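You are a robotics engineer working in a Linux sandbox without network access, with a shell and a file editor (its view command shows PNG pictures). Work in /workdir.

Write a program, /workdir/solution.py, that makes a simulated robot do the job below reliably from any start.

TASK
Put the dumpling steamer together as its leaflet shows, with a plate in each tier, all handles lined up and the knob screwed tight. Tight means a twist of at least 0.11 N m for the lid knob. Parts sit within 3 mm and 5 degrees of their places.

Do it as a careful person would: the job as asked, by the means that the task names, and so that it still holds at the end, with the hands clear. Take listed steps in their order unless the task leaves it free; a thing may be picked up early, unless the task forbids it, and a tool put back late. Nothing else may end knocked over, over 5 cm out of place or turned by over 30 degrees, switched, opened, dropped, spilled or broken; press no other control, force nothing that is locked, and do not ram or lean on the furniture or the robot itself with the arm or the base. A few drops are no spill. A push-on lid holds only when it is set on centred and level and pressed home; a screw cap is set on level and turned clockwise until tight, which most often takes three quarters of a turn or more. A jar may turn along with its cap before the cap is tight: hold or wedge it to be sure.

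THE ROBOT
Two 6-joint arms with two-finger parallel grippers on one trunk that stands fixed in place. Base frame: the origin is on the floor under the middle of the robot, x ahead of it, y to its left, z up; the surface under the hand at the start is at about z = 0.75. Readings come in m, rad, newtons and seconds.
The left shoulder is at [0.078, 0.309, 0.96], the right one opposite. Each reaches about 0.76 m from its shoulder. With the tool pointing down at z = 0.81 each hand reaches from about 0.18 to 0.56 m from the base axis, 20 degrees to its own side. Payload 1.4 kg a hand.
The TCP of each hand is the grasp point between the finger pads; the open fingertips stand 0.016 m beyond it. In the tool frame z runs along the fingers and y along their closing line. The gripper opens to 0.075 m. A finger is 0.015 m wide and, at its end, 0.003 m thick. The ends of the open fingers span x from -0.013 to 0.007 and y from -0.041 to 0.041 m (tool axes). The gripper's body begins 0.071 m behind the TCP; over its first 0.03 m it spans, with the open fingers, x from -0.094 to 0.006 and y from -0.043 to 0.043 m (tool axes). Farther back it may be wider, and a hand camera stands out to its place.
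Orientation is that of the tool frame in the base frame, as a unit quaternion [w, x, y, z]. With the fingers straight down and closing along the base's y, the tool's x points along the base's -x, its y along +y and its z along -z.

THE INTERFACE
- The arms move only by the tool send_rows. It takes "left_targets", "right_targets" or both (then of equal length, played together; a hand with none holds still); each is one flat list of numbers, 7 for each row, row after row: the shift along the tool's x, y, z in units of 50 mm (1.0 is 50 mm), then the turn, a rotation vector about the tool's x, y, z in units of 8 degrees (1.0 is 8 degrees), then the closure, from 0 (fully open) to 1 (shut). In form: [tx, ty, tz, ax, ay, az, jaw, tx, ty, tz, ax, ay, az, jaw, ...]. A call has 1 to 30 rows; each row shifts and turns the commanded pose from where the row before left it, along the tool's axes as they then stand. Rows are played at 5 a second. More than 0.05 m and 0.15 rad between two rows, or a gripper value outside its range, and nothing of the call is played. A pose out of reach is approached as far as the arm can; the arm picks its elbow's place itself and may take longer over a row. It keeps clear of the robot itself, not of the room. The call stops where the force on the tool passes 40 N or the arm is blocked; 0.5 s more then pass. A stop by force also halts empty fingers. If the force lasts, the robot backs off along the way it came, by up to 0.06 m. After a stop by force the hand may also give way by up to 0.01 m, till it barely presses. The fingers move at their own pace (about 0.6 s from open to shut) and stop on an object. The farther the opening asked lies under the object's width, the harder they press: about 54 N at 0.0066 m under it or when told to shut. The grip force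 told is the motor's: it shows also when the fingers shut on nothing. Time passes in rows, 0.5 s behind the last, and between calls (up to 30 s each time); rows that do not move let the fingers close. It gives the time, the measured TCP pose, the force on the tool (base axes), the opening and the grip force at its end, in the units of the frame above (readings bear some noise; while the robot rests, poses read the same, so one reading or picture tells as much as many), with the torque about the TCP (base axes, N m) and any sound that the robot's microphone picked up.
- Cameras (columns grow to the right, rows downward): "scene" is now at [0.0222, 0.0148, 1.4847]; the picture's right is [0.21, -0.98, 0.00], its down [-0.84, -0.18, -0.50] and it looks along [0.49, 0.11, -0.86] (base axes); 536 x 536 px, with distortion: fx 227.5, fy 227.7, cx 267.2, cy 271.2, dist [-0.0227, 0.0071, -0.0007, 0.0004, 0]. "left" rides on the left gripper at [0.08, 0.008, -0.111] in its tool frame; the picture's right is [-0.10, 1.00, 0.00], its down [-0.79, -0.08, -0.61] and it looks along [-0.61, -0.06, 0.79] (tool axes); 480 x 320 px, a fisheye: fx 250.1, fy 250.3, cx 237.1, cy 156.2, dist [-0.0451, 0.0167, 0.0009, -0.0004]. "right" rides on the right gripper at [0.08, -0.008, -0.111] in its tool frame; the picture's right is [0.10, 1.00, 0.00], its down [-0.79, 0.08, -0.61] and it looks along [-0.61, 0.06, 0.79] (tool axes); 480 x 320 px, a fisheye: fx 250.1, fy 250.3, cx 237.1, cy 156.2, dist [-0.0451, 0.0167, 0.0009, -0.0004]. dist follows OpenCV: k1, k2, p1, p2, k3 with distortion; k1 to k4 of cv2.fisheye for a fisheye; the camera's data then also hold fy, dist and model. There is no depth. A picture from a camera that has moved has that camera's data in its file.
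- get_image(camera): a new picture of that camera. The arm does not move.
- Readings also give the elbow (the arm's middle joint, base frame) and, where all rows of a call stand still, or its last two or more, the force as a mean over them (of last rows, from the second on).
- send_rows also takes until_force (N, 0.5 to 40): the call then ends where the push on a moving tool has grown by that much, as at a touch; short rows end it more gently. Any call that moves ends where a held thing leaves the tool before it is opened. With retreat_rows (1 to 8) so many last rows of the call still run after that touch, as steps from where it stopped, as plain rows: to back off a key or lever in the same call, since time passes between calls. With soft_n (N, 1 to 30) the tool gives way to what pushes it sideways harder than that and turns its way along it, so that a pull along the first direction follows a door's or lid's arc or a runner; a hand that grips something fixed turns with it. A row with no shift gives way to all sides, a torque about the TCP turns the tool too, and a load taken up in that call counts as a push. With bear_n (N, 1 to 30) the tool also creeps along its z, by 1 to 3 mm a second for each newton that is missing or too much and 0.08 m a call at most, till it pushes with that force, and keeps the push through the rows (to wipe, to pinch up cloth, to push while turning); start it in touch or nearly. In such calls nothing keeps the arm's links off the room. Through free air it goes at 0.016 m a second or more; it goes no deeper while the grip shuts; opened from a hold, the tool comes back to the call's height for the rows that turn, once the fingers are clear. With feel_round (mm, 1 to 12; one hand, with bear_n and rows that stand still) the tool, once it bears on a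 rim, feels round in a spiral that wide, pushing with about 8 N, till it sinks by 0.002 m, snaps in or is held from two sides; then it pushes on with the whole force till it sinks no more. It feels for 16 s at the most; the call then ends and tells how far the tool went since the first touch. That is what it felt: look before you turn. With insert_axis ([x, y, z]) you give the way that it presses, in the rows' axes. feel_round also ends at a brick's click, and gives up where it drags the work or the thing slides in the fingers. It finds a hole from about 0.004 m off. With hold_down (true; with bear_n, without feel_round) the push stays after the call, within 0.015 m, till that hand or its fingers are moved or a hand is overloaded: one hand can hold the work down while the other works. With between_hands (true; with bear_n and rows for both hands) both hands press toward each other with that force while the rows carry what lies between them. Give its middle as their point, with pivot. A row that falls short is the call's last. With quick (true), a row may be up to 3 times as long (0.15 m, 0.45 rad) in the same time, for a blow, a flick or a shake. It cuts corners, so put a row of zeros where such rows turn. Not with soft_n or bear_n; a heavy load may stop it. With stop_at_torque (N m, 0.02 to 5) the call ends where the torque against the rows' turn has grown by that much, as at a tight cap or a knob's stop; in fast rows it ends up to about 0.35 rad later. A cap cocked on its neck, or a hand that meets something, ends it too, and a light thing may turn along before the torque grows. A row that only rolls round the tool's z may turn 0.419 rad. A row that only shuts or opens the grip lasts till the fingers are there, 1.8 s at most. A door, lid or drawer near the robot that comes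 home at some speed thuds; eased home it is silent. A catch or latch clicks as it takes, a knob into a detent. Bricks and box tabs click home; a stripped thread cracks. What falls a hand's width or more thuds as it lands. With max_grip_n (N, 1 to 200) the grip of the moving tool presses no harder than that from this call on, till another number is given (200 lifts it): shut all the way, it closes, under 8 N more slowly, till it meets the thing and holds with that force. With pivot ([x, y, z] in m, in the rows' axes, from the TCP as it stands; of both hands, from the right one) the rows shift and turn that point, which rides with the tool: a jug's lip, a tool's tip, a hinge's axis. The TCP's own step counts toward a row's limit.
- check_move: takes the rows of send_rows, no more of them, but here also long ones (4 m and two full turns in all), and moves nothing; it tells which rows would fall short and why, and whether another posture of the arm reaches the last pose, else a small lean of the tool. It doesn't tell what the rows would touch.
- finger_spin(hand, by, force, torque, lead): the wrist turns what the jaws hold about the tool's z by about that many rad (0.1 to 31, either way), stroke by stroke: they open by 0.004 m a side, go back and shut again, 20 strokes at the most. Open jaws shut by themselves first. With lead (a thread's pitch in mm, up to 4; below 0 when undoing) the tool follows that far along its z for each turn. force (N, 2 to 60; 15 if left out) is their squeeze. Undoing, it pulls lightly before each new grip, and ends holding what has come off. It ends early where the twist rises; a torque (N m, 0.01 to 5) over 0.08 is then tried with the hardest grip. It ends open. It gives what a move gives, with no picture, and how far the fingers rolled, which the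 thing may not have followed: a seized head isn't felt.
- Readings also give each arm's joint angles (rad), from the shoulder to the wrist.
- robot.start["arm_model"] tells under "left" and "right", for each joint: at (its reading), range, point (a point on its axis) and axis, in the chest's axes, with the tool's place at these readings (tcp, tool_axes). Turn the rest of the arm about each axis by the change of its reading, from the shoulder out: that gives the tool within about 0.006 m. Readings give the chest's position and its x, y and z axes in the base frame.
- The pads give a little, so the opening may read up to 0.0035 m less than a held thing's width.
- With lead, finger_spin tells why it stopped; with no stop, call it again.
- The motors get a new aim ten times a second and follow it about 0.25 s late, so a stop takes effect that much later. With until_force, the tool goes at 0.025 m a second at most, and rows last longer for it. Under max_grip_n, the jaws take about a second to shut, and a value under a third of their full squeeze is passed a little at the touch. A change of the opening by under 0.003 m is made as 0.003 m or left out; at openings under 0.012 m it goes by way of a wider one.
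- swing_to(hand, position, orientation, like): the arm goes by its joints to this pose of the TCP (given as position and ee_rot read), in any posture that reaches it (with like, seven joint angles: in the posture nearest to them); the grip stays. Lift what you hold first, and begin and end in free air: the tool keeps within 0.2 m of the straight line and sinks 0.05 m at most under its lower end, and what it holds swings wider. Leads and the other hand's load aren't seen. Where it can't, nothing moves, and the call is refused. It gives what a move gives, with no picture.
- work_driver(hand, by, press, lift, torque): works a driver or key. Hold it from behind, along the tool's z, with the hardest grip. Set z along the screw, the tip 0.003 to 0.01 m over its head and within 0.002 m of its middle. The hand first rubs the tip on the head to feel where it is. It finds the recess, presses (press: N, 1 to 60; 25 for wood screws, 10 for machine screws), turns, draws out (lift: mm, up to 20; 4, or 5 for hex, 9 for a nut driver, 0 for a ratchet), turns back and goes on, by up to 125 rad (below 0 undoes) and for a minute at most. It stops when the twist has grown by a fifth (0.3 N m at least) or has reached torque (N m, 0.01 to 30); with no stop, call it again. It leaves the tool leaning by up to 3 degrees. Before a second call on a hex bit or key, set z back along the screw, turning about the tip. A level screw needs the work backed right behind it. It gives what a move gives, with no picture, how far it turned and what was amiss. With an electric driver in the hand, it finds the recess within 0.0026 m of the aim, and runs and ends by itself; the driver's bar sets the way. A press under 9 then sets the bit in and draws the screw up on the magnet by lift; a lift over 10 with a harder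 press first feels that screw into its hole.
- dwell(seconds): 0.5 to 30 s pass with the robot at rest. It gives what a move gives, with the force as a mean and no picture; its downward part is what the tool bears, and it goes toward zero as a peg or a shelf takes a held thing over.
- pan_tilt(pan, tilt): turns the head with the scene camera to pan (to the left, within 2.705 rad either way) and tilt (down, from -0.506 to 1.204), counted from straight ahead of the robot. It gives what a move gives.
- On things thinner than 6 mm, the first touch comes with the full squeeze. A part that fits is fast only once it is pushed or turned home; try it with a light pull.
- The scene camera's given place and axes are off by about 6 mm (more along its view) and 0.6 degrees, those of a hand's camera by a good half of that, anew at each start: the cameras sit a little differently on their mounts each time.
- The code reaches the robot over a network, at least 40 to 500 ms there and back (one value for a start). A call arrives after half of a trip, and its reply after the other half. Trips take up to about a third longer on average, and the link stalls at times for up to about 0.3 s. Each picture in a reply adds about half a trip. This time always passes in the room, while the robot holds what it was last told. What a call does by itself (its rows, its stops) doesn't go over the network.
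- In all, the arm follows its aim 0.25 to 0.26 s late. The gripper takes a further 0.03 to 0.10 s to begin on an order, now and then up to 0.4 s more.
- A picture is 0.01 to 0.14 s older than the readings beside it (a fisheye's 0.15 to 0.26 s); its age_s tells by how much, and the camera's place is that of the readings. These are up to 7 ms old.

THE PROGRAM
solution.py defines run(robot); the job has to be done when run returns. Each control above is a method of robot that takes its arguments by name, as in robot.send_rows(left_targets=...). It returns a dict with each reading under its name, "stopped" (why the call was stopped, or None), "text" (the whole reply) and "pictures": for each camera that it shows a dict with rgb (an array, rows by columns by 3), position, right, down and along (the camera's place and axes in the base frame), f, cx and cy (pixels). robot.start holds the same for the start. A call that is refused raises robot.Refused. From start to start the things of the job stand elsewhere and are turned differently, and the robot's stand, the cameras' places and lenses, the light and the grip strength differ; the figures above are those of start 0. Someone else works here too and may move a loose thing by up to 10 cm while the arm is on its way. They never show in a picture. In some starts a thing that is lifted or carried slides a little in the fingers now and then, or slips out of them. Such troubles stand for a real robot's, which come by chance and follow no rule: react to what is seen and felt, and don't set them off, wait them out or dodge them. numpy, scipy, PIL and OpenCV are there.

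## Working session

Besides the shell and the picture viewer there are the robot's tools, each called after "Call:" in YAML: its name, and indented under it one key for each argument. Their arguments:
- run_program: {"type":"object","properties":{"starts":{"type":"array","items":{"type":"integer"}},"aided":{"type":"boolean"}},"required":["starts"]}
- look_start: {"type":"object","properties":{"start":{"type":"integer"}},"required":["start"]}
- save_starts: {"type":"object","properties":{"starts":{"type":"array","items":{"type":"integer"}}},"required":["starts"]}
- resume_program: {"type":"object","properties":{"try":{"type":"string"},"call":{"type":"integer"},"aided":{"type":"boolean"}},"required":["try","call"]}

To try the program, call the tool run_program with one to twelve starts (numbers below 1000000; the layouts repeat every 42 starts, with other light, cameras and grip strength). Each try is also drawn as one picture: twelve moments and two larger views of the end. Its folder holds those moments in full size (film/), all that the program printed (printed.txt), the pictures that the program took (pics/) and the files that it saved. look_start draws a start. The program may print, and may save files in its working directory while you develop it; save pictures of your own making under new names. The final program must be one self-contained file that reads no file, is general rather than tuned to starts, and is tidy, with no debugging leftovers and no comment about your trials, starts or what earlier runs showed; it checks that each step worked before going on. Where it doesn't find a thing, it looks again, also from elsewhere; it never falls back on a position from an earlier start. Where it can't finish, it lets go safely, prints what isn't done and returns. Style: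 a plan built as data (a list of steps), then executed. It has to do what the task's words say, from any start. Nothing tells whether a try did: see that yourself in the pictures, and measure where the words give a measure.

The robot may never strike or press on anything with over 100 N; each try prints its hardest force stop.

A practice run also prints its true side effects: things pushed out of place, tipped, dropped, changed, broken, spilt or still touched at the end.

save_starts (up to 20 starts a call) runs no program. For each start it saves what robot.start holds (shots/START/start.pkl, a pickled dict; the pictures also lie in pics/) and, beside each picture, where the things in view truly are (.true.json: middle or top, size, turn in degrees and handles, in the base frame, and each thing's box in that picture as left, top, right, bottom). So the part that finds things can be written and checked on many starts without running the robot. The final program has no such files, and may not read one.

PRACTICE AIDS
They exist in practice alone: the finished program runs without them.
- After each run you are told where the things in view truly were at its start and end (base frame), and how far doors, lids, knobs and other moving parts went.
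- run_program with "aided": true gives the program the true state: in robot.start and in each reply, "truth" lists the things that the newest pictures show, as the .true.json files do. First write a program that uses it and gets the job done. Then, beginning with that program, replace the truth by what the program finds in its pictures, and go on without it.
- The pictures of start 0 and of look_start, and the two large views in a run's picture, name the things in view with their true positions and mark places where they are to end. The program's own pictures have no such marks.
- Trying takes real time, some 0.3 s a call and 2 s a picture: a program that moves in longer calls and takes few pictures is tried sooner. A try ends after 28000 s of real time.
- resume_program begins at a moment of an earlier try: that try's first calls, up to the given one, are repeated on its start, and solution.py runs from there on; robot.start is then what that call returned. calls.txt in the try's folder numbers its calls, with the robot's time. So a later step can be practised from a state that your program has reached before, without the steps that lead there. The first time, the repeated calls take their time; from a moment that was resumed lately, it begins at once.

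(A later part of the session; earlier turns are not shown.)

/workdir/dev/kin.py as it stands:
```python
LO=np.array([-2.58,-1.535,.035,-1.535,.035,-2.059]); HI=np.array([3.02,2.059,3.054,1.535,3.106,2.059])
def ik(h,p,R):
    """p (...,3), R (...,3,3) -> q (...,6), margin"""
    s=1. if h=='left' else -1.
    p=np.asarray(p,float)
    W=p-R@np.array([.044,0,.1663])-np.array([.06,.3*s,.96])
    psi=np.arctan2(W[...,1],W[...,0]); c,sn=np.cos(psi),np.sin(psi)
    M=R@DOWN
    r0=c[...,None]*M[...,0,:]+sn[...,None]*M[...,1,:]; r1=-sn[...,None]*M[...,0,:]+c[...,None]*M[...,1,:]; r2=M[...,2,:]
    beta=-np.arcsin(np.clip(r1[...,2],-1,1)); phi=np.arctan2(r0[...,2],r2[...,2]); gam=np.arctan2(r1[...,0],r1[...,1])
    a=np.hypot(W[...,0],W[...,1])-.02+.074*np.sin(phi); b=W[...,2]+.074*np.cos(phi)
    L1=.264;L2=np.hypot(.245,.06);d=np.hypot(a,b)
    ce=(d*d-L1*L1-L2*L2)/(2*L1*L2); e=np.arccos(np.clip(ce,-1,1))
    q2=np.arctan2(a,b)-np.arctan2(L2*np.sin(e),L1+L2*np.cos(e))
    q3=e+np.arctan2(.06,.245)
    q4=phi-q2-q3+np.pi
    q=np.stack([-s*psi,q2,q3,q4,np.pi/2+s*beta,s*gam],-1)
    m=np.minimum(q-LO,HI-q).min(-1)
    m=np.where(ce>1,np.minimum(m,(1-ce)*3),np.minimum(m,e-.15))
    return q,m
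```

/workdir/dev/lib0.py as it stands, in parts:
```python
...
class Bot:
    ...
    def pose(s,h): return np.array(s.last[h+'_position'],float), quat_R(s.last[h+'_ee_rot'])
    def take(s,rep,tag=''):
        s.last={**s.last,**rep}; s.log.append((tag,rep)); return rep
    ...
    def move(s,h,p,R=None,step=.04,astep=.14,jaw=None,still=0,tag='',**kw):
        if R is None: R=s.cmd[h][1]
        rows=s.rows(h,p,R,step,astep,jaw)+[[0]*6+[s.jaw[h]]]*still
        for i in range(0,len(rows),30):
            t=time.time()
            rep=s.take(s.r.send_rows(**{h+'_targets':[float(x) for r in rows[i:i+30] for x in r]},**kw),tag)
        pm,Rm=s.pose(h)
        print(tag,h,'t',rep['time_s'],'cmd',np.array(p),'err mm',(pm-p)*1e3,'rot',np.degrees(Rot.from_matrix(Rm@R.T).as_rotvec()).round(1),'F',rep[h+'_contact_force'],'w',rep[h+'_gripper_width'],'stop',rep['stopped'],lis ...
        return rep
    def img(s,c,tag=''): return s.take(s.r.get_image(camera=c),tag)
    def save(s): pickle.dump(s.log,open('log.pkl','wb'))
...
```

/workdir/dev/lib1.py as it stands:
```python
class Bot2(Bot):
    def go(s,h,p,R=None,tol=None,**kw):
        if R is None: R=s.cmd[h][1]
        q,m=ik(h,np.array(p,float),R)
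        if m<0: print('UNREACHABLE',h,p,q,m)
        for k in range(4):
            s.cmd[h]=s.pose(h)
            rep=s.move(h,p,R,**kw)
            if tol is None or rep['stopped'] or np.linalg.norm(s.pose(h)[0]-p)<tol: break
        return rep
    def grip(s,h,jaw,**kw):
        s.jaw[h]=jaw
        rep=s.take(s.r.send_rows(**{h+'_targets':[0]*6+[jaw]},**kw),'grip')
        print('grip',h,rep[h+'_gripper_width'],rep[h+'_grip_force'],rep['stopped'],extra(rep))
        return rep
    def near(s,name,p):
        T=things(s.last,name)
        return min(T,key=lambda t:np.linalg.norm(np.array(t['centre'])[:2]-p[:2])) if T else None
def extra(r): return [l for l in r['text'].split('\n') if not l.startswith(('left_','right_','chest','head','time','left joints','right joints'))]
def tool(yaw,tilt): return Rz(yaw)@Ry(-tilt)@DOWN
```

```bash
cd /workdir; cat > dev/mont.py <<'EOF'
import sys,pickle,cv2,numpy as np
# usage: mont.py run cols scale idx...   (indices into the pictures of log.pkl)
run=sys.argv[1]; cols=int(sys.argv[2]); sc=float(sys.argv[3])
L=pickle.load(open(f'runs/{run}/log.pkl','rb'))
P=[(t,c,p) for t,r in L for c,p in r.get('pictures',{}).items()]
if len(sys.argv)==4: print([(i,t,c) for i,(t,c,p) in enumerate(P)]); sys.exit()
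ims=[]
for i in map(int,sys.argv[4:]):
    t,c,p=P[i]; im=p['rgb'][...,::-1]
    im=im[::-1,::-1] if c!='scene' else im[100:420,28:508]
    im=cv2.resize(im,None,fx=sc,fy=sc,interpolation=cv2.INTER_CUBIC)
    cv2.putText(im,f'{i} {t} {c}',(5,20),0,.6,(0,255,255),2); ims.append(im)
while len(ims)%cols: ims.append(ims[0]*0)
cv2.imwrite('/tmp/a.png',np.vstack([np.hstack(ims[i:i+cols]) for i in range(0,len(ims),cols)]))
EOF
python3 dev/mont.py 004_start0 2 2; python3 dev/mont.py 004_start0 2 2 2 5 6 7 11 12; cp /tmp/a.png /tmp/b.png;  python3 dev/mont.py 004_start0 2 2 13 16 21 24 25 29
```

```text
[(0, 'pre', 'left'), (1, 'down', 'left'), (2, 'gripped', 'left'), (3, 'lifted', 'left'), (4, 'show', 'left'), (5, 'side', 'right'), (6, 'side', 'right'), (7, 'side', 'right'), (8, 'over', 'left'), (9, 'over', 'left'), (10, 'over', 'left'), (11, 'over', 'left'), (12, 'side', 'right'), (13, 'sunk', 'left'), (14, 'side', 'right'), (15, 'rel', 'left'), (16, 'side', 'right'), (17, 'up', 'left'), (18, 'pre', 'left'), (19, 'pre', 'left'), (20, 'down', 'left'), (21, 'gripped', 'left'), (22, 'lifted', 'left'), (23, 'show', 'left'), (24, 'side', 'right'), (25, 'side', 'right'), (26, 'over', 'left'), (27, 'over', 'left'), (28, 'over', 'left'), (29, 'over', 'left'), (30, 'rel', 'left'), (31, 'up', 'left')]
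```

View /tmp/b.png

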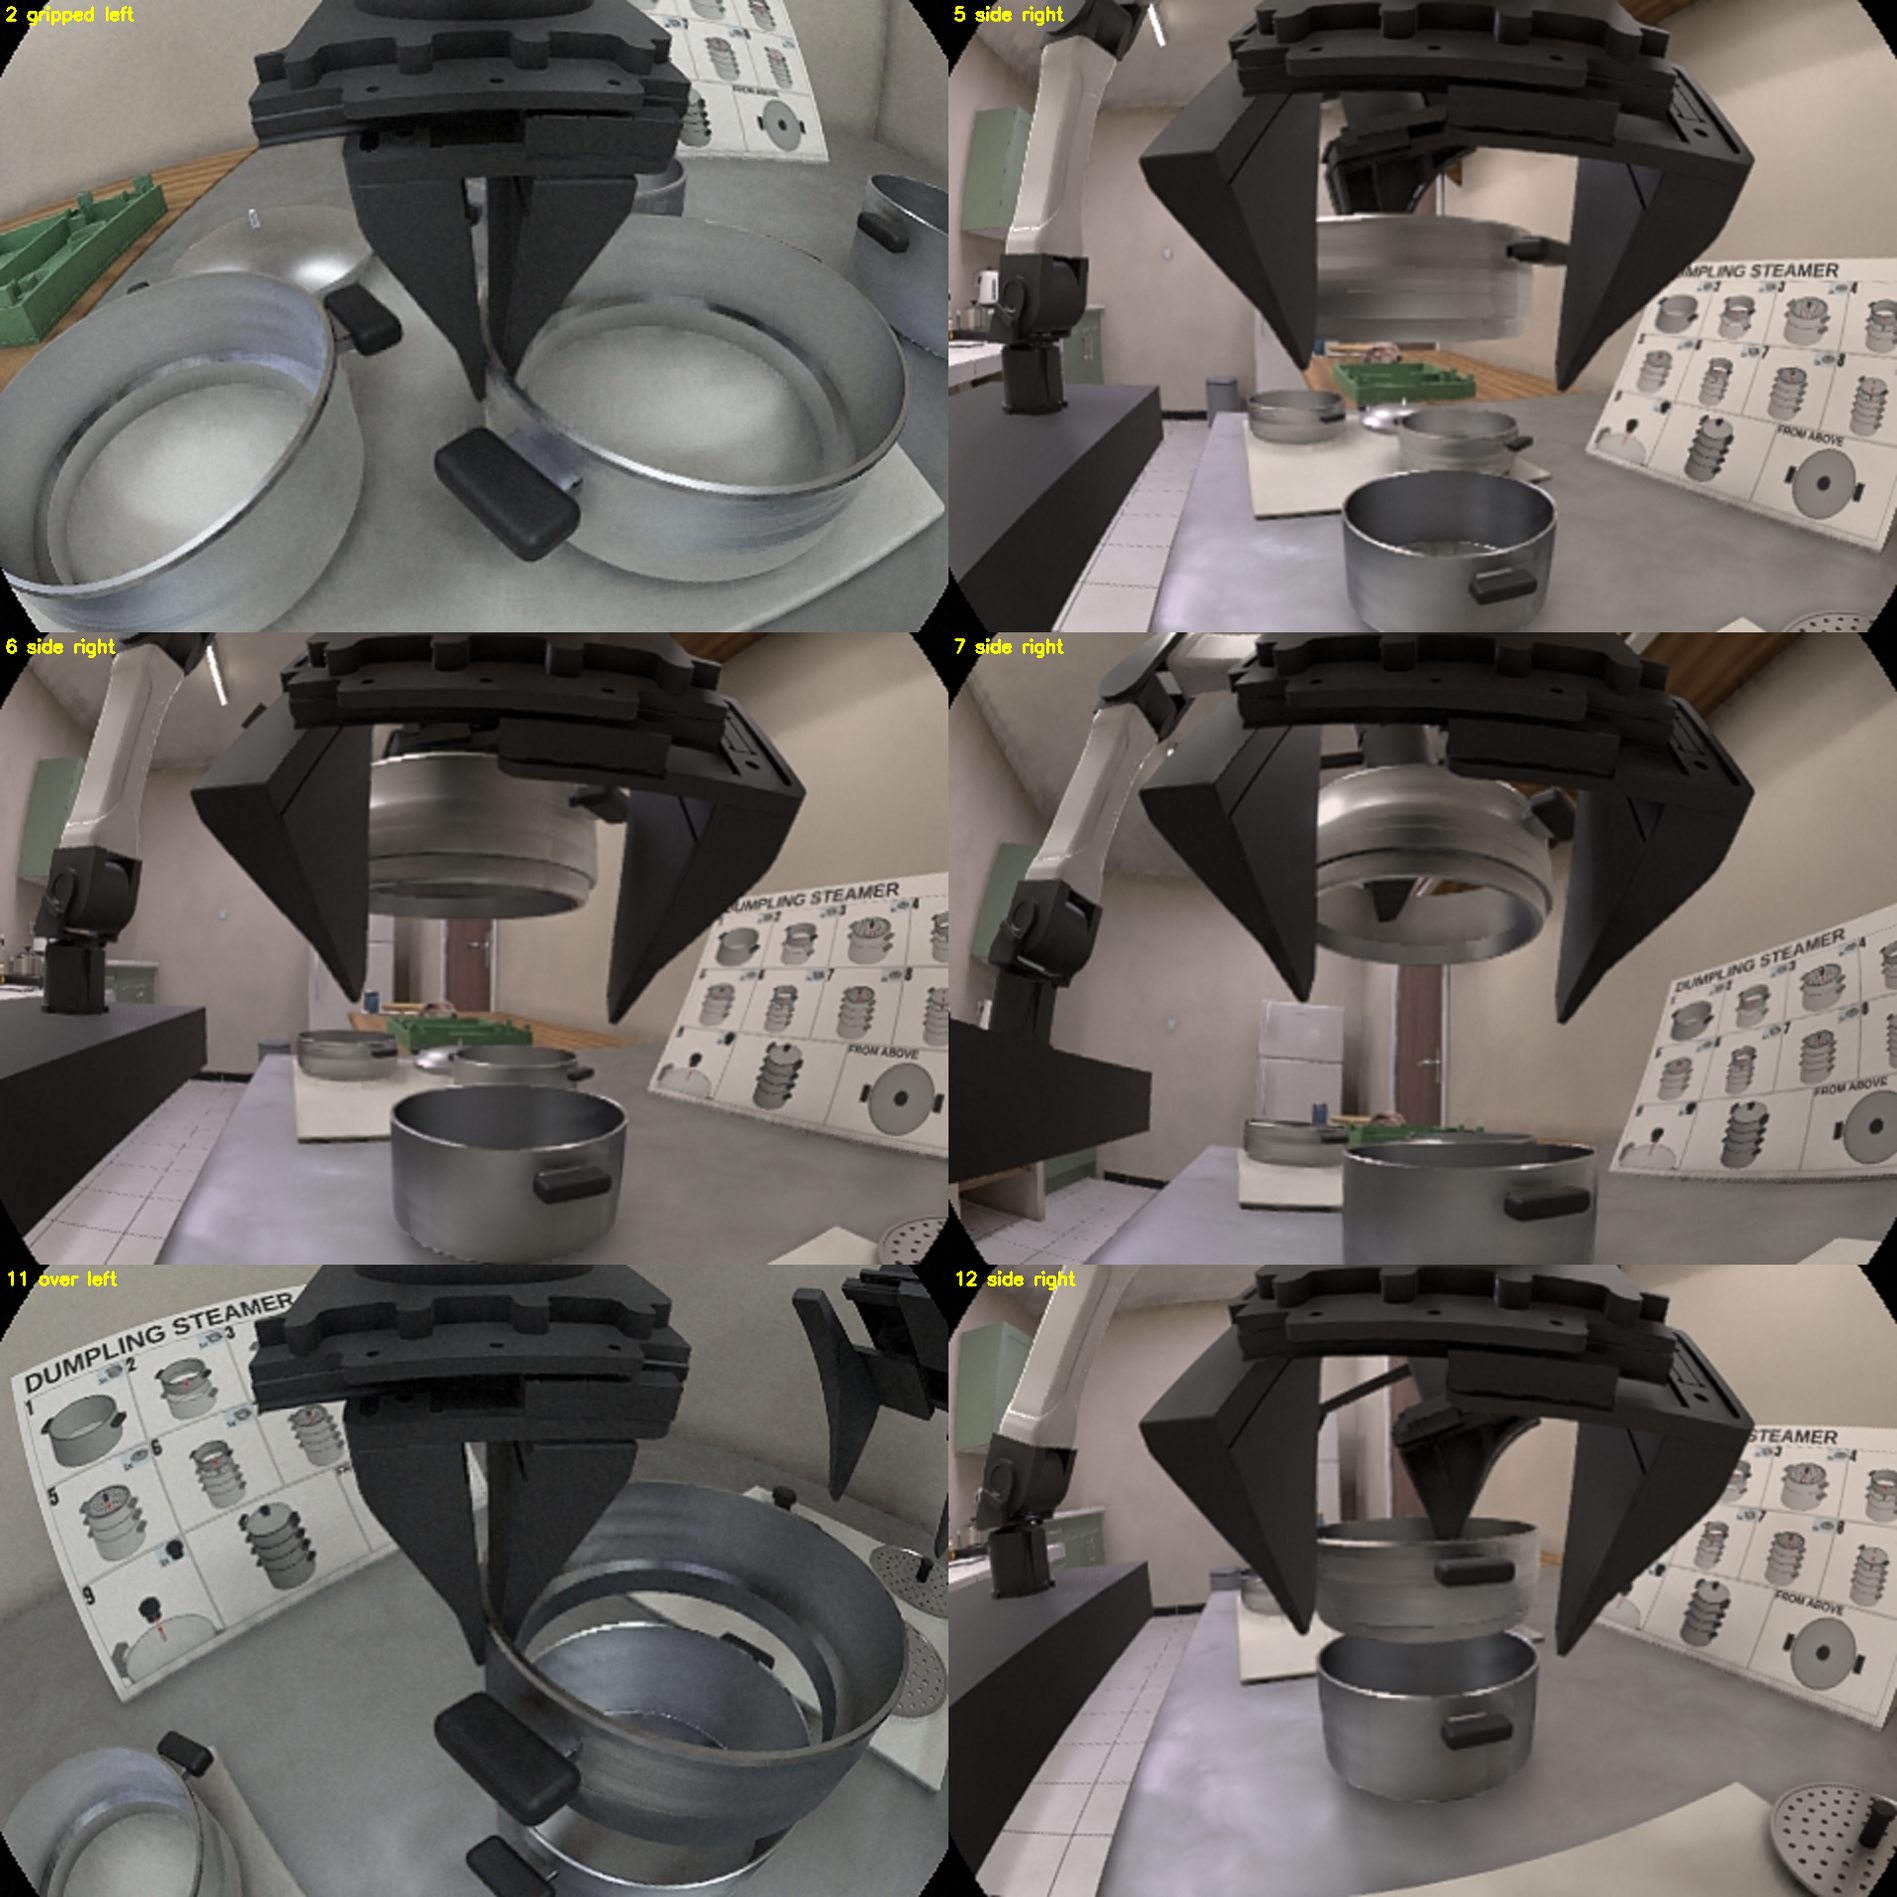

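View /tmp/a.png

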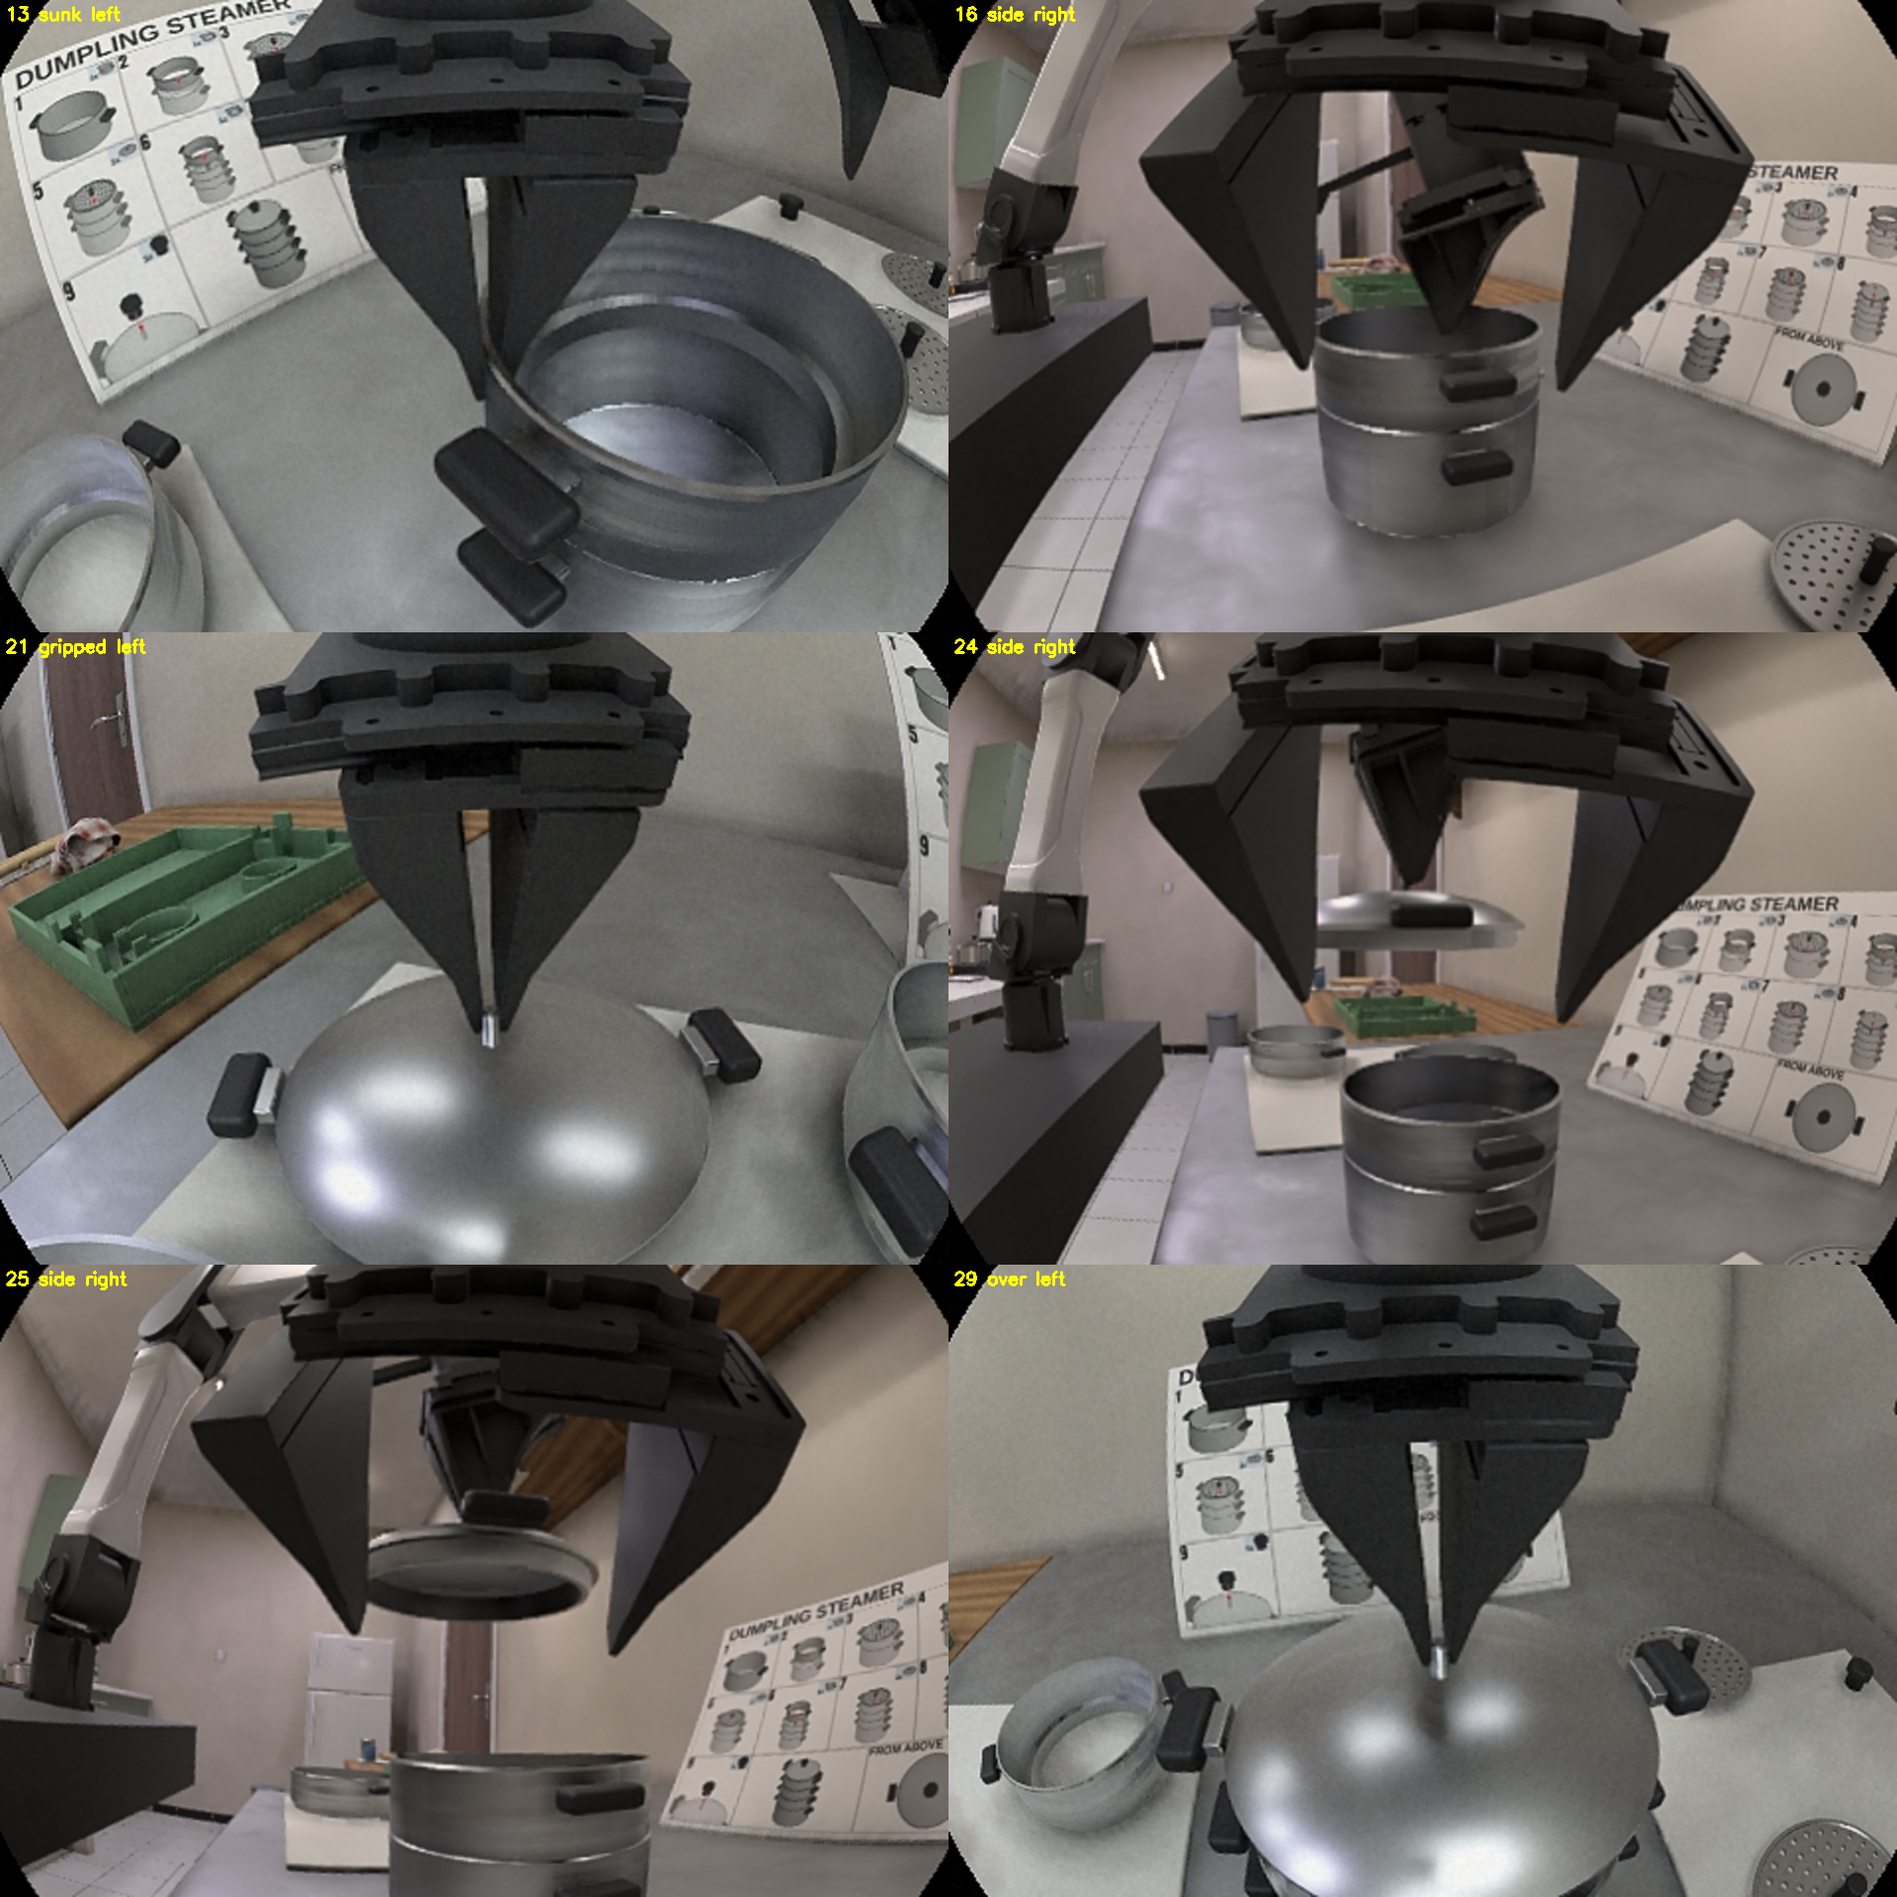

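```bash
cd /workdir; tail -3 runs/004_start0/calls.txt; cat > dev/e3.py <<'EOF'
def run(robot):
    b=Bot2(robot)
    def kn(): 
        t=b.near('knob',[0,0]); l=b.near('steamer lid',[0,0]); print('   knob',t and (t['centre'],t['yaw'],t['tilt']),'lid',l and (l['centre'],l['yaw'],l['tilt']),'T',b.last['left_ft_torque'],'F',b.last['left_contact_force'],b.last['left_position'],extra(b.last)); return t
    try:
        b.jaw['left']=.6
        b.go('left',[.33,.3,1.0],tool(0,0),tag='away')
        k=np.array([.486,-.266,0])
        b.go('right',k+[0,0,.83],tool(0,10),jaw=.2,tag='pre',tol=.002); b.img('right','pre')
        b.go('right',k+[0,0,.782],tol=.002,tag='down'); b.img('right','down')
        b.grip('right',1,max_grip_n=20); b.img('right','gripped'); kn()
        b.go('right',k+[0,0,.83],tag='lift'); b.img('right','lifted'); kn()
        b.go('right',[.36,-.0,.95],tool(60,60),tag='show'); b.img('right','show'); kn()
        b.go('right',[.36,.05,1.0],tool(60,110),tag='show'); b.img('right','show'); kn()
        b.go('left',[.37,.14,1.03],tool(-60,40),tag='obs',jaw=0); b.img('left','under'); kn()
        b.go('left',[.33,.3,1.0],tool(0,0),tag='away')
        b.go('right',[.36,-.0,.95],tool(60,60),tag='show')
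        s=np.array([.42,-.03,0])
        b.go('right',s+[0,0,.83],tool(30,10),tag='over')
        b.go('right',s+[0,0,.783],tol=.002,tag='down')
        b.grip('right',.2); b.img('right','rel'); t=kn()
        b.go('right',s+[0,0,.86],tag='up'); b.go('right',[.3,-.25,.95],tool(0,0),tag='away')
        k=np.array(t['centre'])*[1,1,0]
        b.go('left',[.38,.0,.96],tool(-40,0),jaw=.2,tag='via')
        b.go('left',k+[0,0,.83],tool(-40,0),jaw=.2,tag='pre',tol=.002); b.img('left','pre')
        b.go('left',k+[0,0,.783],tol=.002,tag='down'); b.img('left','down')
        b.grip('left',1,max_grip_n=20); b.img('left','gripped'); kn()
        b.go('left',k+[-.02,0,.88],tag='lift');b.go('left',[.38,.03,.94],tag='lift'); b.img('left','lifted'); kn()
        pot=np.array([.407,.154,0])
        b.go('left',pot+[0,0,.935],tool(-20,0),tol=.002,tag='over'); b.img('left','over')
        b.go('right',[.36,.03,.9],tool(70,40),tag='obs')
        for k in range(3):
            t=kn()
            d=pot-t['centre']; d[2]=.912-t['centre'][2]
            b.go('left',b.pose('left')[0]+d,tol=.001,tag='fix'); b.img('left','over')
        b.img('right','side'); kn()
        for k in range(8):
            b.cmd['left']=b.pose('left'); b.move('left',b.pose('left')[0]-[0,0,.002],tag='sink'); kn()
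        b.img('left','sunk');b.img('right','side')
        for k in range(5):
            r=b.take(robot.finger_spin(hand='left',by=3.14,force=15,torque=.15,lead=1.0)); kn()
            b.img('right','side'); kn()
    finally:
        b.save()
EOF
cat dev/lib0.py dev/kin.py dev/lib1.py dev/e3.py > solution.py
```

```text
142 126.1 s get_image
143 127.2 s send_rows
144 127.4 s get_image
```

Call:
resume_program:
  try: "004_start0"
  call: 144
  aided: true

```text
start 0: the program ran to its end; ended at 394 s after 82 calls; force stops 0; side effects: st lid is still touched; picture: runs/005_start0/film.png
truly, at the start (base frame, m): steamer pot middle [0.407, 0.154, 0.785], turned -91.0 degrees; steamer tier middle [0.346, 0.393, 0.784], turned -59.0 degrees; perforated plate middle [0.316, -0.077, 0.77], turned 172.0 degrees; steamer tier middle [0.516, 0.403, 0.784], turned -59.0 degrees; perforated plate middle [0.575, -0.093, 0.768], turned 76.0 degrees; steamer tier middle [0.334, 0.582, 0.784], turned -59.0 degrees; perforated plate middle [0.296, -0.248, 0.77], turned -2.0 degrees; steamer lid middle [0.504, 0.593, 0.78], turned -59.0 degrees; lid knob middle [0.486, -0.266, 0.77], turned 155.0 degrees; plate board middle [0.389, -0.143, 0.754], turned -94.0 degrees; tier board middle [0.425, 0.493, 0.754], turned -87.0 degrees
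truly, at the end (base frame, m): steamer pot middle [0.414, 0.157, 0.785], turned -95.0 degrees; steamer tier middle [0.416, 0.157, 0.836], turned -95.0 degrees; perforated plate middle [0.316, -0.077, 0.77], turned 172.0 degrees; steamer tier middle [0.516, 0.403, 0.784], turned -59.0 degrees; perforated plate middle [0.575, -0.093, 0.768], turned 76.0 degrees; steamer tier middle [0.334, 0.582, 0.784], turned -59.0 degrees; perforated plate middle [0.296, -0.248, 0.77], turned -2.0 degrees; steamer lid middle [0.418, 0.157, 0.874], turned -95.0 degrees; lid knob middle [0.418, 0.157, 0.9], turned 141.0 degrees; plate board middle [0.389, -0.143, 0.754], turned -94.0 degrees; tier board middle [0.425, 0.493, 0.754], turned -87.0 degrees; steamer leaflet middle [0.81, 0.182, 0.883], turned -84.0 degrees
7.0, 0) lid ([0.407, 0.154, 0.874], -92.0, 0) T [0.0, 0.06, -0.06] F [6.5, -2.1, 1.3] [0.4148, 0.1547, 0.9157] []
sink left t 208.5 cmd [0.4148 0.1547 0.9137] err mm [-0.2  0.4 -0.2] rot [0. 0. 0.] F [1.4, 0.2, 0.1] w 0.0307 stop None []
   knob ([0.408, 0.154, 0.901], -157.0, 0) lid ([0.408, 0.154, 0.875], -92.0, 0) T [0.02, 0.01, 0.01] F [1.4, 0.2, 0.1] [0.4146, 0.1551, 0.9135] []
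sink left t 209.6 cmd [0.4146 0.1551 0.9115] err mm [ 0.5 -0.4  1.5] rot [-0.2 -0.3 -0. ] F [10.4, -3.7, 2.9] w 0.0307 stop None []
   knob ([0.408, 0.154, 0.9], -157.0, 0) lid ([0.408, 0.154, 0.874], -92.0, 0) T [0.0, 0.14, 0.05] F [10.4, -3.7, 2.9] [0.4151, 0.1547, 0.913] []
   knob ([0.409, 0.157, 0.9], 103.0, 0) lid ([0.409, 0.157, 0.874], -92.0, 0) T [0.02, -0.01, 0.0] F [-0.6, 0.3, 0.5] [0.4087, 0.1593, 0.8959] ['fingers rolled: 1.798', 'strokes: 5']
   knob ([0.409, 0.157, 0.9], 103.0, 0) lid ([0.409, 0.157, 0.874], -92.0, 0) T [0.02, -0.01, 0.0] F [-0.6, 0.3, 0.5] [0.4087, 0.1593, 0.8959] ['taken']
   knob ([0.409, 0.157, 0.9], 101.0, 0) lid ([0.409, 0.157, 0.874], -91.0, 0) T [-0.03, -0.02, -0.01] F [-1.3, 2.2, 0.5] [0.4016, 0.1564, 0.8957] ['fingers rolled: 0.052', 'strokes: 3', 'stopped: the arm has no room for the strokes']
   knob ([0.409, 0.157, 0.9], 101.0, 0) lid ([0.409, 0.157, 0.874], -91.0, 0) T [-0.03, -0.02, -0.01] F [-1.3, 2.2, 0.5] [0.4016, 0.1564, 0.8957] ['taken']
   knob ([0.414, 0.154, 0.9], 108.0, 0) lid ([0.414, 0.154, 0.874], -92.0, 0) T [-0.02, 0.06, 0.04] F [-1.0, 0.0, 2.7] [0.4003, 0.1542, 0.8939] ['fingers rolled: 0.052', 'strokes: 3']
   knob ([0.414, 0.154, 0.9], 108.0, 0) lid ([0.414, 0.154, 0.874], -92.0, 0) T [-0.02, 0.06, 0.04] F [-1.0, 0.0, 2.7] [0.4003, 0.1542, 0.8939] ['taken']
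   knob ([0.418, 0.157, 0.9], 141.0, 0) lid ([0.418, 0.157, 0.874], -95.0, 0) T [-0.08, 0.04, 0.0] F [-1.9, -0.1, 3.8] [0.4009, 0.1508, 0.8955] ['fingers rolled: 0.0', 'strokes: 0', 'stopped: the jaws are shut, and hold nothing']
   knob ([0.418, 0.157, 0.9], 141.0, 0) lid ([0.418, 0.157, 0.874], -95.0, 0) T [-0.08, 0.04, 0.0] F [-1.9, -0.1, 3.8] [0.4009, 0.1508, 0.8955] ['taken']
   knob ([0.418, 0.157, 0.9], 141.0, 0) lid ([0.418, 0.157, 0.874], -95.0, 0) T [-0.05, -0.05, -0.03] F [-1.3, 1.3, 3.2] [0.4009, 0.1508, 0.8954] ['fingers rolled: 0.0', 'strokes: 0', 'stopped: the jaws are shut, and hold nothing']
   knob ([0.418, 0.157, 0.9], 141.0, 0) lid ([0.418, 0.157, 0.874], -95.0, 0) T [-0.05, -0.05, -0.03] F [-1.3, 1.3, 3.2] [0.4009, 0.1508, 0.8954] ['taken']
```

```bash
cd /workdir; ls runs; cat $(ls -d runs/* | tail -1)/printed.txt | cut -c1-420 | sed "s/'size': \[[^]]*\], //g; s/ stop None \[\]//"| grep -v -E '^(step|pre|down|fix|away|show|obs|over|up|via|lift) '
```

```text
003_start0
004_start0
005_start0
grip right 0.0309 16.1 None []
   knob ([0.486, -0.266, 0.77], 155.0, 0) lid ([0.407, 0.154, 0.874], -92.0, 0) T [0.03, 0.0, 0.06] F [0.2, 0.5, -0.5] [0.3306, 0.3015, 0.9987] ['taken']
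   knob ([0.486, -0.266, 0.814], 155.0, 0) lid ([0.407, 0.154, 0.874], -92.0, 0) T [0.04, -0.06, 0.01] F [0.1, 0.5, -0.7] [0.3306, 0.3014, 0.9987] ['taken']
   knob ([0.36, 0.0, 0.937], -155.0, 50) lid ([0.407, 0.154, 0.874], -92.0, 0) T [0.06, -0.01, 0.02] F [0.7, 0.0, -1.4] [0.3306, 0.3015, 0.9988] ['taken']
UNREACHABLE right [0.36, 0.05, 1.0] [ 0.7549  0.4695  2.5658 -1.8278  1.2966  0.1026] -0.2927512388716933
   knob ([0.364, 0.052, 0.994], 147.0, 91) lid ([0.407, 0.154, 0.874], -92.0, 0) T [0.03, -0.04, 0.02] F [0.2, -0.1, -0.3] [0.3306, 0.3015, 0.9988] ['taken']
   knob ([0.364, 0.052, 0.993], 147.0, 91) lid ([0.407, 0.154, 0.874], -92.0, 0) T [0.06, 0.09, 0.04] F [0.9, 0.5, 2.3] [0.369, 0.1395, 1.0334] ['taken']
grip right 0.0598 0.1 None []
   knob ([0.421, -0.033, 0.77], -178.0, 0) lid ([0.407, 0.154, 0.874], -92.0, 0) T [-0.04, 0.02, -0.01] F [-1.7, -1.2, -1.4] [0.3299, 0.2981, 1.002] ['taken']
UNREACHABLE left [0.38, 0.0, 0.96] [0.7481 1.0917 0.2402 1.8097 1.5708 0.05  ] -0.2747389474850013
UNREACHABLE left [ 0.421 -0.033  0.83 ] [0.7412 1.3598 0.2402 1.5416 1.5708 0.0431] -0.24725873250915087
UNREACHABLE left [ 0.421 -0.033  0.783] [0.7412 1.4485 0.2402 1.4529 1.5708 0.0431] -0.06346909834710246
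grip left 0.0307 16.3 None []
   knob ([0.415, -0.042, 0.771], -178.0, 0) lid ([0.407, 0.154, 0.874], -92.0, 0) T [-0.03, 0.02, 0.01] F [-0.5, 2.7, 5.9] [0.4197, -0.0377, 0.7873] ['taken']
UNREACHABLE left [ 0.401 -0.033  0.88 ] [0.7672 1.2608 0.2402 1.6406 1.5708 0.069 ] -0.218535919105723
   knob ([0.369, 0.022, 0.924], -177.0, 1) lid ([0.407, 0.154, 0.874], -92.0, 0) T [-0.01, 0.01, 0.04] F [0.8, -0.1, -1.1] [0.3786, 0.026, 0.9378] ['taken']
   knob ([0.399, 0.153, 0.923], -157.0, 0) lid ([0.407, 0.154, 0.874], -92.0, 0) T [-0.05, -0.07, -0.04] F [-8.1, 3.4, -3.9] [0.406, 0.1543, 0.9352] []
   knob ([0.408, 0.155, 0.91], -157.0, 0) lid ([0.407, 0.154, 0.874], -92.0, 0) T [0.03, -0.11, 0.02] F [-10.9, 2.8, -3.6] [0.4145, 0.1575, 0.9223] ['taken']
   knob ([0.406, 0.154, 0.913], -157.0, 0) lid ([0.407, 0.154, 0.874], -92.0, 0) T [-0.01, 0.04, -0.06] F [7.3, -2.8, 1.8] [0.4136, 0.1558, 0.9259] ['taken']
   knob ([0.407, 0.153, 0.912], -157.0, 0) lid ([0.407, 0.154, 0.874], -92.0, 0) T [0.01, -0.03, -0.02] F [1.1, -1.3, -0.9] [0.4151, 0.1558, 0.9245] ['taken']
sink left t 203.0 cmd [0.4151 0.1558 0.9225] err mm [ 0.2 -1.3  1.7] rot [ 0.1 -0.2  0.1] F [4.4, -2.6, 0.3] w 0.0307
   knob ([0.408, 0.153, 0.911], -157.0, 0) lid ([0.407, 0.154, 0.874], -92.0, 0) T [0.01, 0.02, 0.04] F [4.4, -2.6, 0.3] [0.4153, 0.1545, 0.9242] []
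sink left t 204.0 cmd [0.4153 0.1545 0.9222] err mm [0.8 0.8 1.8] rot [-0.1  0.   0.1] F [7.0, -3.7, 1.8] w 0.0307
   knob ([0.408, 0.153, 0.911], -157.0, 0) lid ([0.407, 0.154, 0.874], -92.0, 0) T [0.06, 0.06, 0.03] F [7.0, -3.7, 1.8] [0.4161, 0.1553, 0.924] []
sink left t 205.0 cmd [0.4161 0.1553 0.922 ] err mm [-1.1  0.3 -1. ] rot [0.1 0.1 0. ] F [3.1, -2.5, 0.9] w 0.0307
   knob ([0.407, 0.153, 0.908], -157.0, 0) lid ([0.407, 0.154, 0.874], -92.0, 0) T [-0.02, 0.05, 0.04] F [3.1, -2.5, 0.9] [0.415, 0.1556, 0.921] []
sink left t 205.8 cmd [0.415  0.1556 0.919 ] err mm [ 0.9 -0.1  0.7] rot [-0.2 -0.2 -0. ] F [10.1, -4.5, 4.3] w 0.0307
   knob ([0.408, 0.153, 0.907], -157.0, 0) lid ([0.407, 0.154, 0.874], -92.0, 0) T [0.09, 0.12, 0.0] F [10.1, -4.5, 4.3] [0.4159, 0.1555, 0.9197] []
sink left t 206.7 cmd [0.4159 0.1555 0.9177] err mm [-0.3  0.3  1.1] rot [0.1 0.1 0. ] F [0.9, -1.1, 1.1] w 0.0307
   knob ([0.408, 0.153, 0.906], -157.0, 0) lid ([0.407, 0.154, 0.874], -92.0, 0) T [0.01, -0.01, -0.01] F [0.9, -1.1, 1.1] [0.4156, 0.1558, 0.9188] []
sink left t 207.6 cmd [0.4156 0.1558 0.9168] err mm [-0.8 -1.1 -1.1] rot [ 0.  -0.  -0.2] F [6.5, -2.1, 1.3] w 0.0307
   knob ([0.408, 0.154, 0.903], -157.0, 0) lid ([0.407, 0.154, 0.874], -92.0, 0) T [0.0, 0.06, -0.06] F [6.5, -2.1, 1.3] [0.4148, 0.1547, 0.9157] []
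sink left t 208.5 cmd [0.4148 0.1547 0.9137] err mm [-0.2  0.4 -0.2] rot [0. 0. 0.] F [1.4, 0.2, 0.1] w 0.0307
   knob ([0.408, 0.154, 0.901], -157.0, 0) lid ([0.408, 0.154, 0.875], -92.0, 0) T [0.02, 0.01, 0.01] F [1.4, 0.2, 0.1] [0.4146, 0.1551, 0.9135] []
sink left t 209.6 cmd [0.4146 0.1551 0.9115] err mm [ 0.5 -0.4  1.5] rot [-0.2 -0.3 -0. ] F [10.4, -3.7, 2.9] w 0.0307
   knob ([0.408, 0.154, 0.9], -157.0, 0) lid ([0.408, 0.154, 0.874], -92.0, 0) T [0.0, 0.14, 0.05] F [10.4, -3.7, 2.9] [0.4151, 0.1547, 0.913] []
   knob ([0.409, 0.157, 0.9], 103.0, 0) lid ([0.409, 0.157, 0.874], -92.0, 0) T [0.02, -0.01, 0.0] F [-0.6, 0.3, 0.5] [0.4087, 0.1593, 0.8959] ['fingers rolled: 1.798', 'strokes: 5']
   knob ([0.409, 0.157, 0.9], 103.0, 0) lid ([0.409, 0.157, 0.874], -92.0, 0) T [0.02, -0.01, 0.0] F [-0.6, 0.3, 0.5] [0.4087, 0.1593, 0.8959] ['taken']
   knob ([0.409, 0.157, 0.9], 101.0, 0) lid ([0.409, 0.157, 0.874], -91.0, 0) T [-0.03, -0.02, -0.01] F [-1.3, 2.2, 0.5] [0.4016, 0.1564, 0.8957] ['fingers rolled: 0.052', 'strokes: 3', 'stopped: the arm has no room for the strokes']
   knob ([0.409, 0.157, 0.9], 101.0, 0) lid ([0.409, 0.157, 0.874], -91.0, 0) T [-0.03, -0.02, -0.01] F [-1.3, 2.2, 0.5] [0.4016, 0.1564, 0.8957] ['taken']
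   knob ([0.414, 0.154, 0.9], 108.0, 0) lid ([0.414, 0.154, 0.874], -92.0, 0) T [-0.02, 0.06, 0.04] F [-1.0, 0.0, 2.7] [0.4003, 0.1542, 0.8939] ['fingers rolled: 0.052', 'strokes: 3']
   knob ([0.414, 0.154, 0.9], 108.0, 0) lid ([0.414, 0.154, 0.874], -92.0, 0) T [-0.02, 0.06, 0.04] F [-1.0, 0.0, 2.7] [0.4003, 0.1542, 0.8939] ['taken']
   knob ([0.418, 0.157, 0.9], 141.0, 0) lid ([0.418, 0.157, 0.874], -95.0, 0) T [-0.08, 0.04, 0.0] F [-1.9, -0.1, 3.8] [0.4009, 0.1508, 0.8955] ['fingers rolled: 0.0', 'strokes: 0', 'stopped: the jaws are shut, and hold nothing']
   knob ([0.418, 0.157, 0.9], 141.0, 0) lid ([0.418, 0.157, 0.874], -95.0, 0) T [-0.08, 0.04, 0.0] F [-1.9, -0.1, 3.8] [0.4009, 0.1508, 0.8955] ['taken']
   knob ([0.418, 0.157, 0.9], 141.0, 0) lid ([0.418, 0.157, 0.874], -95.0, 0) T [-0.05, -0.05, -0.03] F [-1.3, 1.3, 3.2] [0.4009, 0.1508, 0.8954] ['fingers rolled: 0.0', 'strokes: 0', 'stopped: the jaws are shut, and hold nothing']
   knob ([0.418, 0.157, 0.9], 141.0, 0) lid ([0.418, 0.157, 0.874], -95.0, 0) T [-0.05, -0.05, -0.03] F [-1.3, 1.3, 3.2] [0.4009, 0.1508, 0.8954] ['taken']
```

```bash
cd /workdir; python3 dev/mont.py 005_start0 2 2; python3 dev/mont.py 005_start0 2 2 2 6 10 15 16 17 18 19
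```

```text
[(0, 'pre', 'right'), (1, 'down', 'right'), (2, 'gripped', 'right'), (3, 'lifted', 'right'), (4, 'show', 'right'), (5, 'show', 'right'), (6, 'under', 'left'), (7, 'rel', 'right'), (8, 'pre', 'left'), (9, 'down', 'left'), (10, 'gripped', 'left'), (11, 'lifted', 'left'), (12, 'over', 'left'), (13, 'over', 'left'), (14, 'over', 'left'), (15, 'over', 'left'), (16, 'side', 'right'), (17, 'sunk', 'left'), (18, 'side', 'right'), (19, 'side', 'right'), (20, 'side', 'right'), (21, 'side', 'right'), (22, 'side', 'right'), (23, 'side', 'right')]
```

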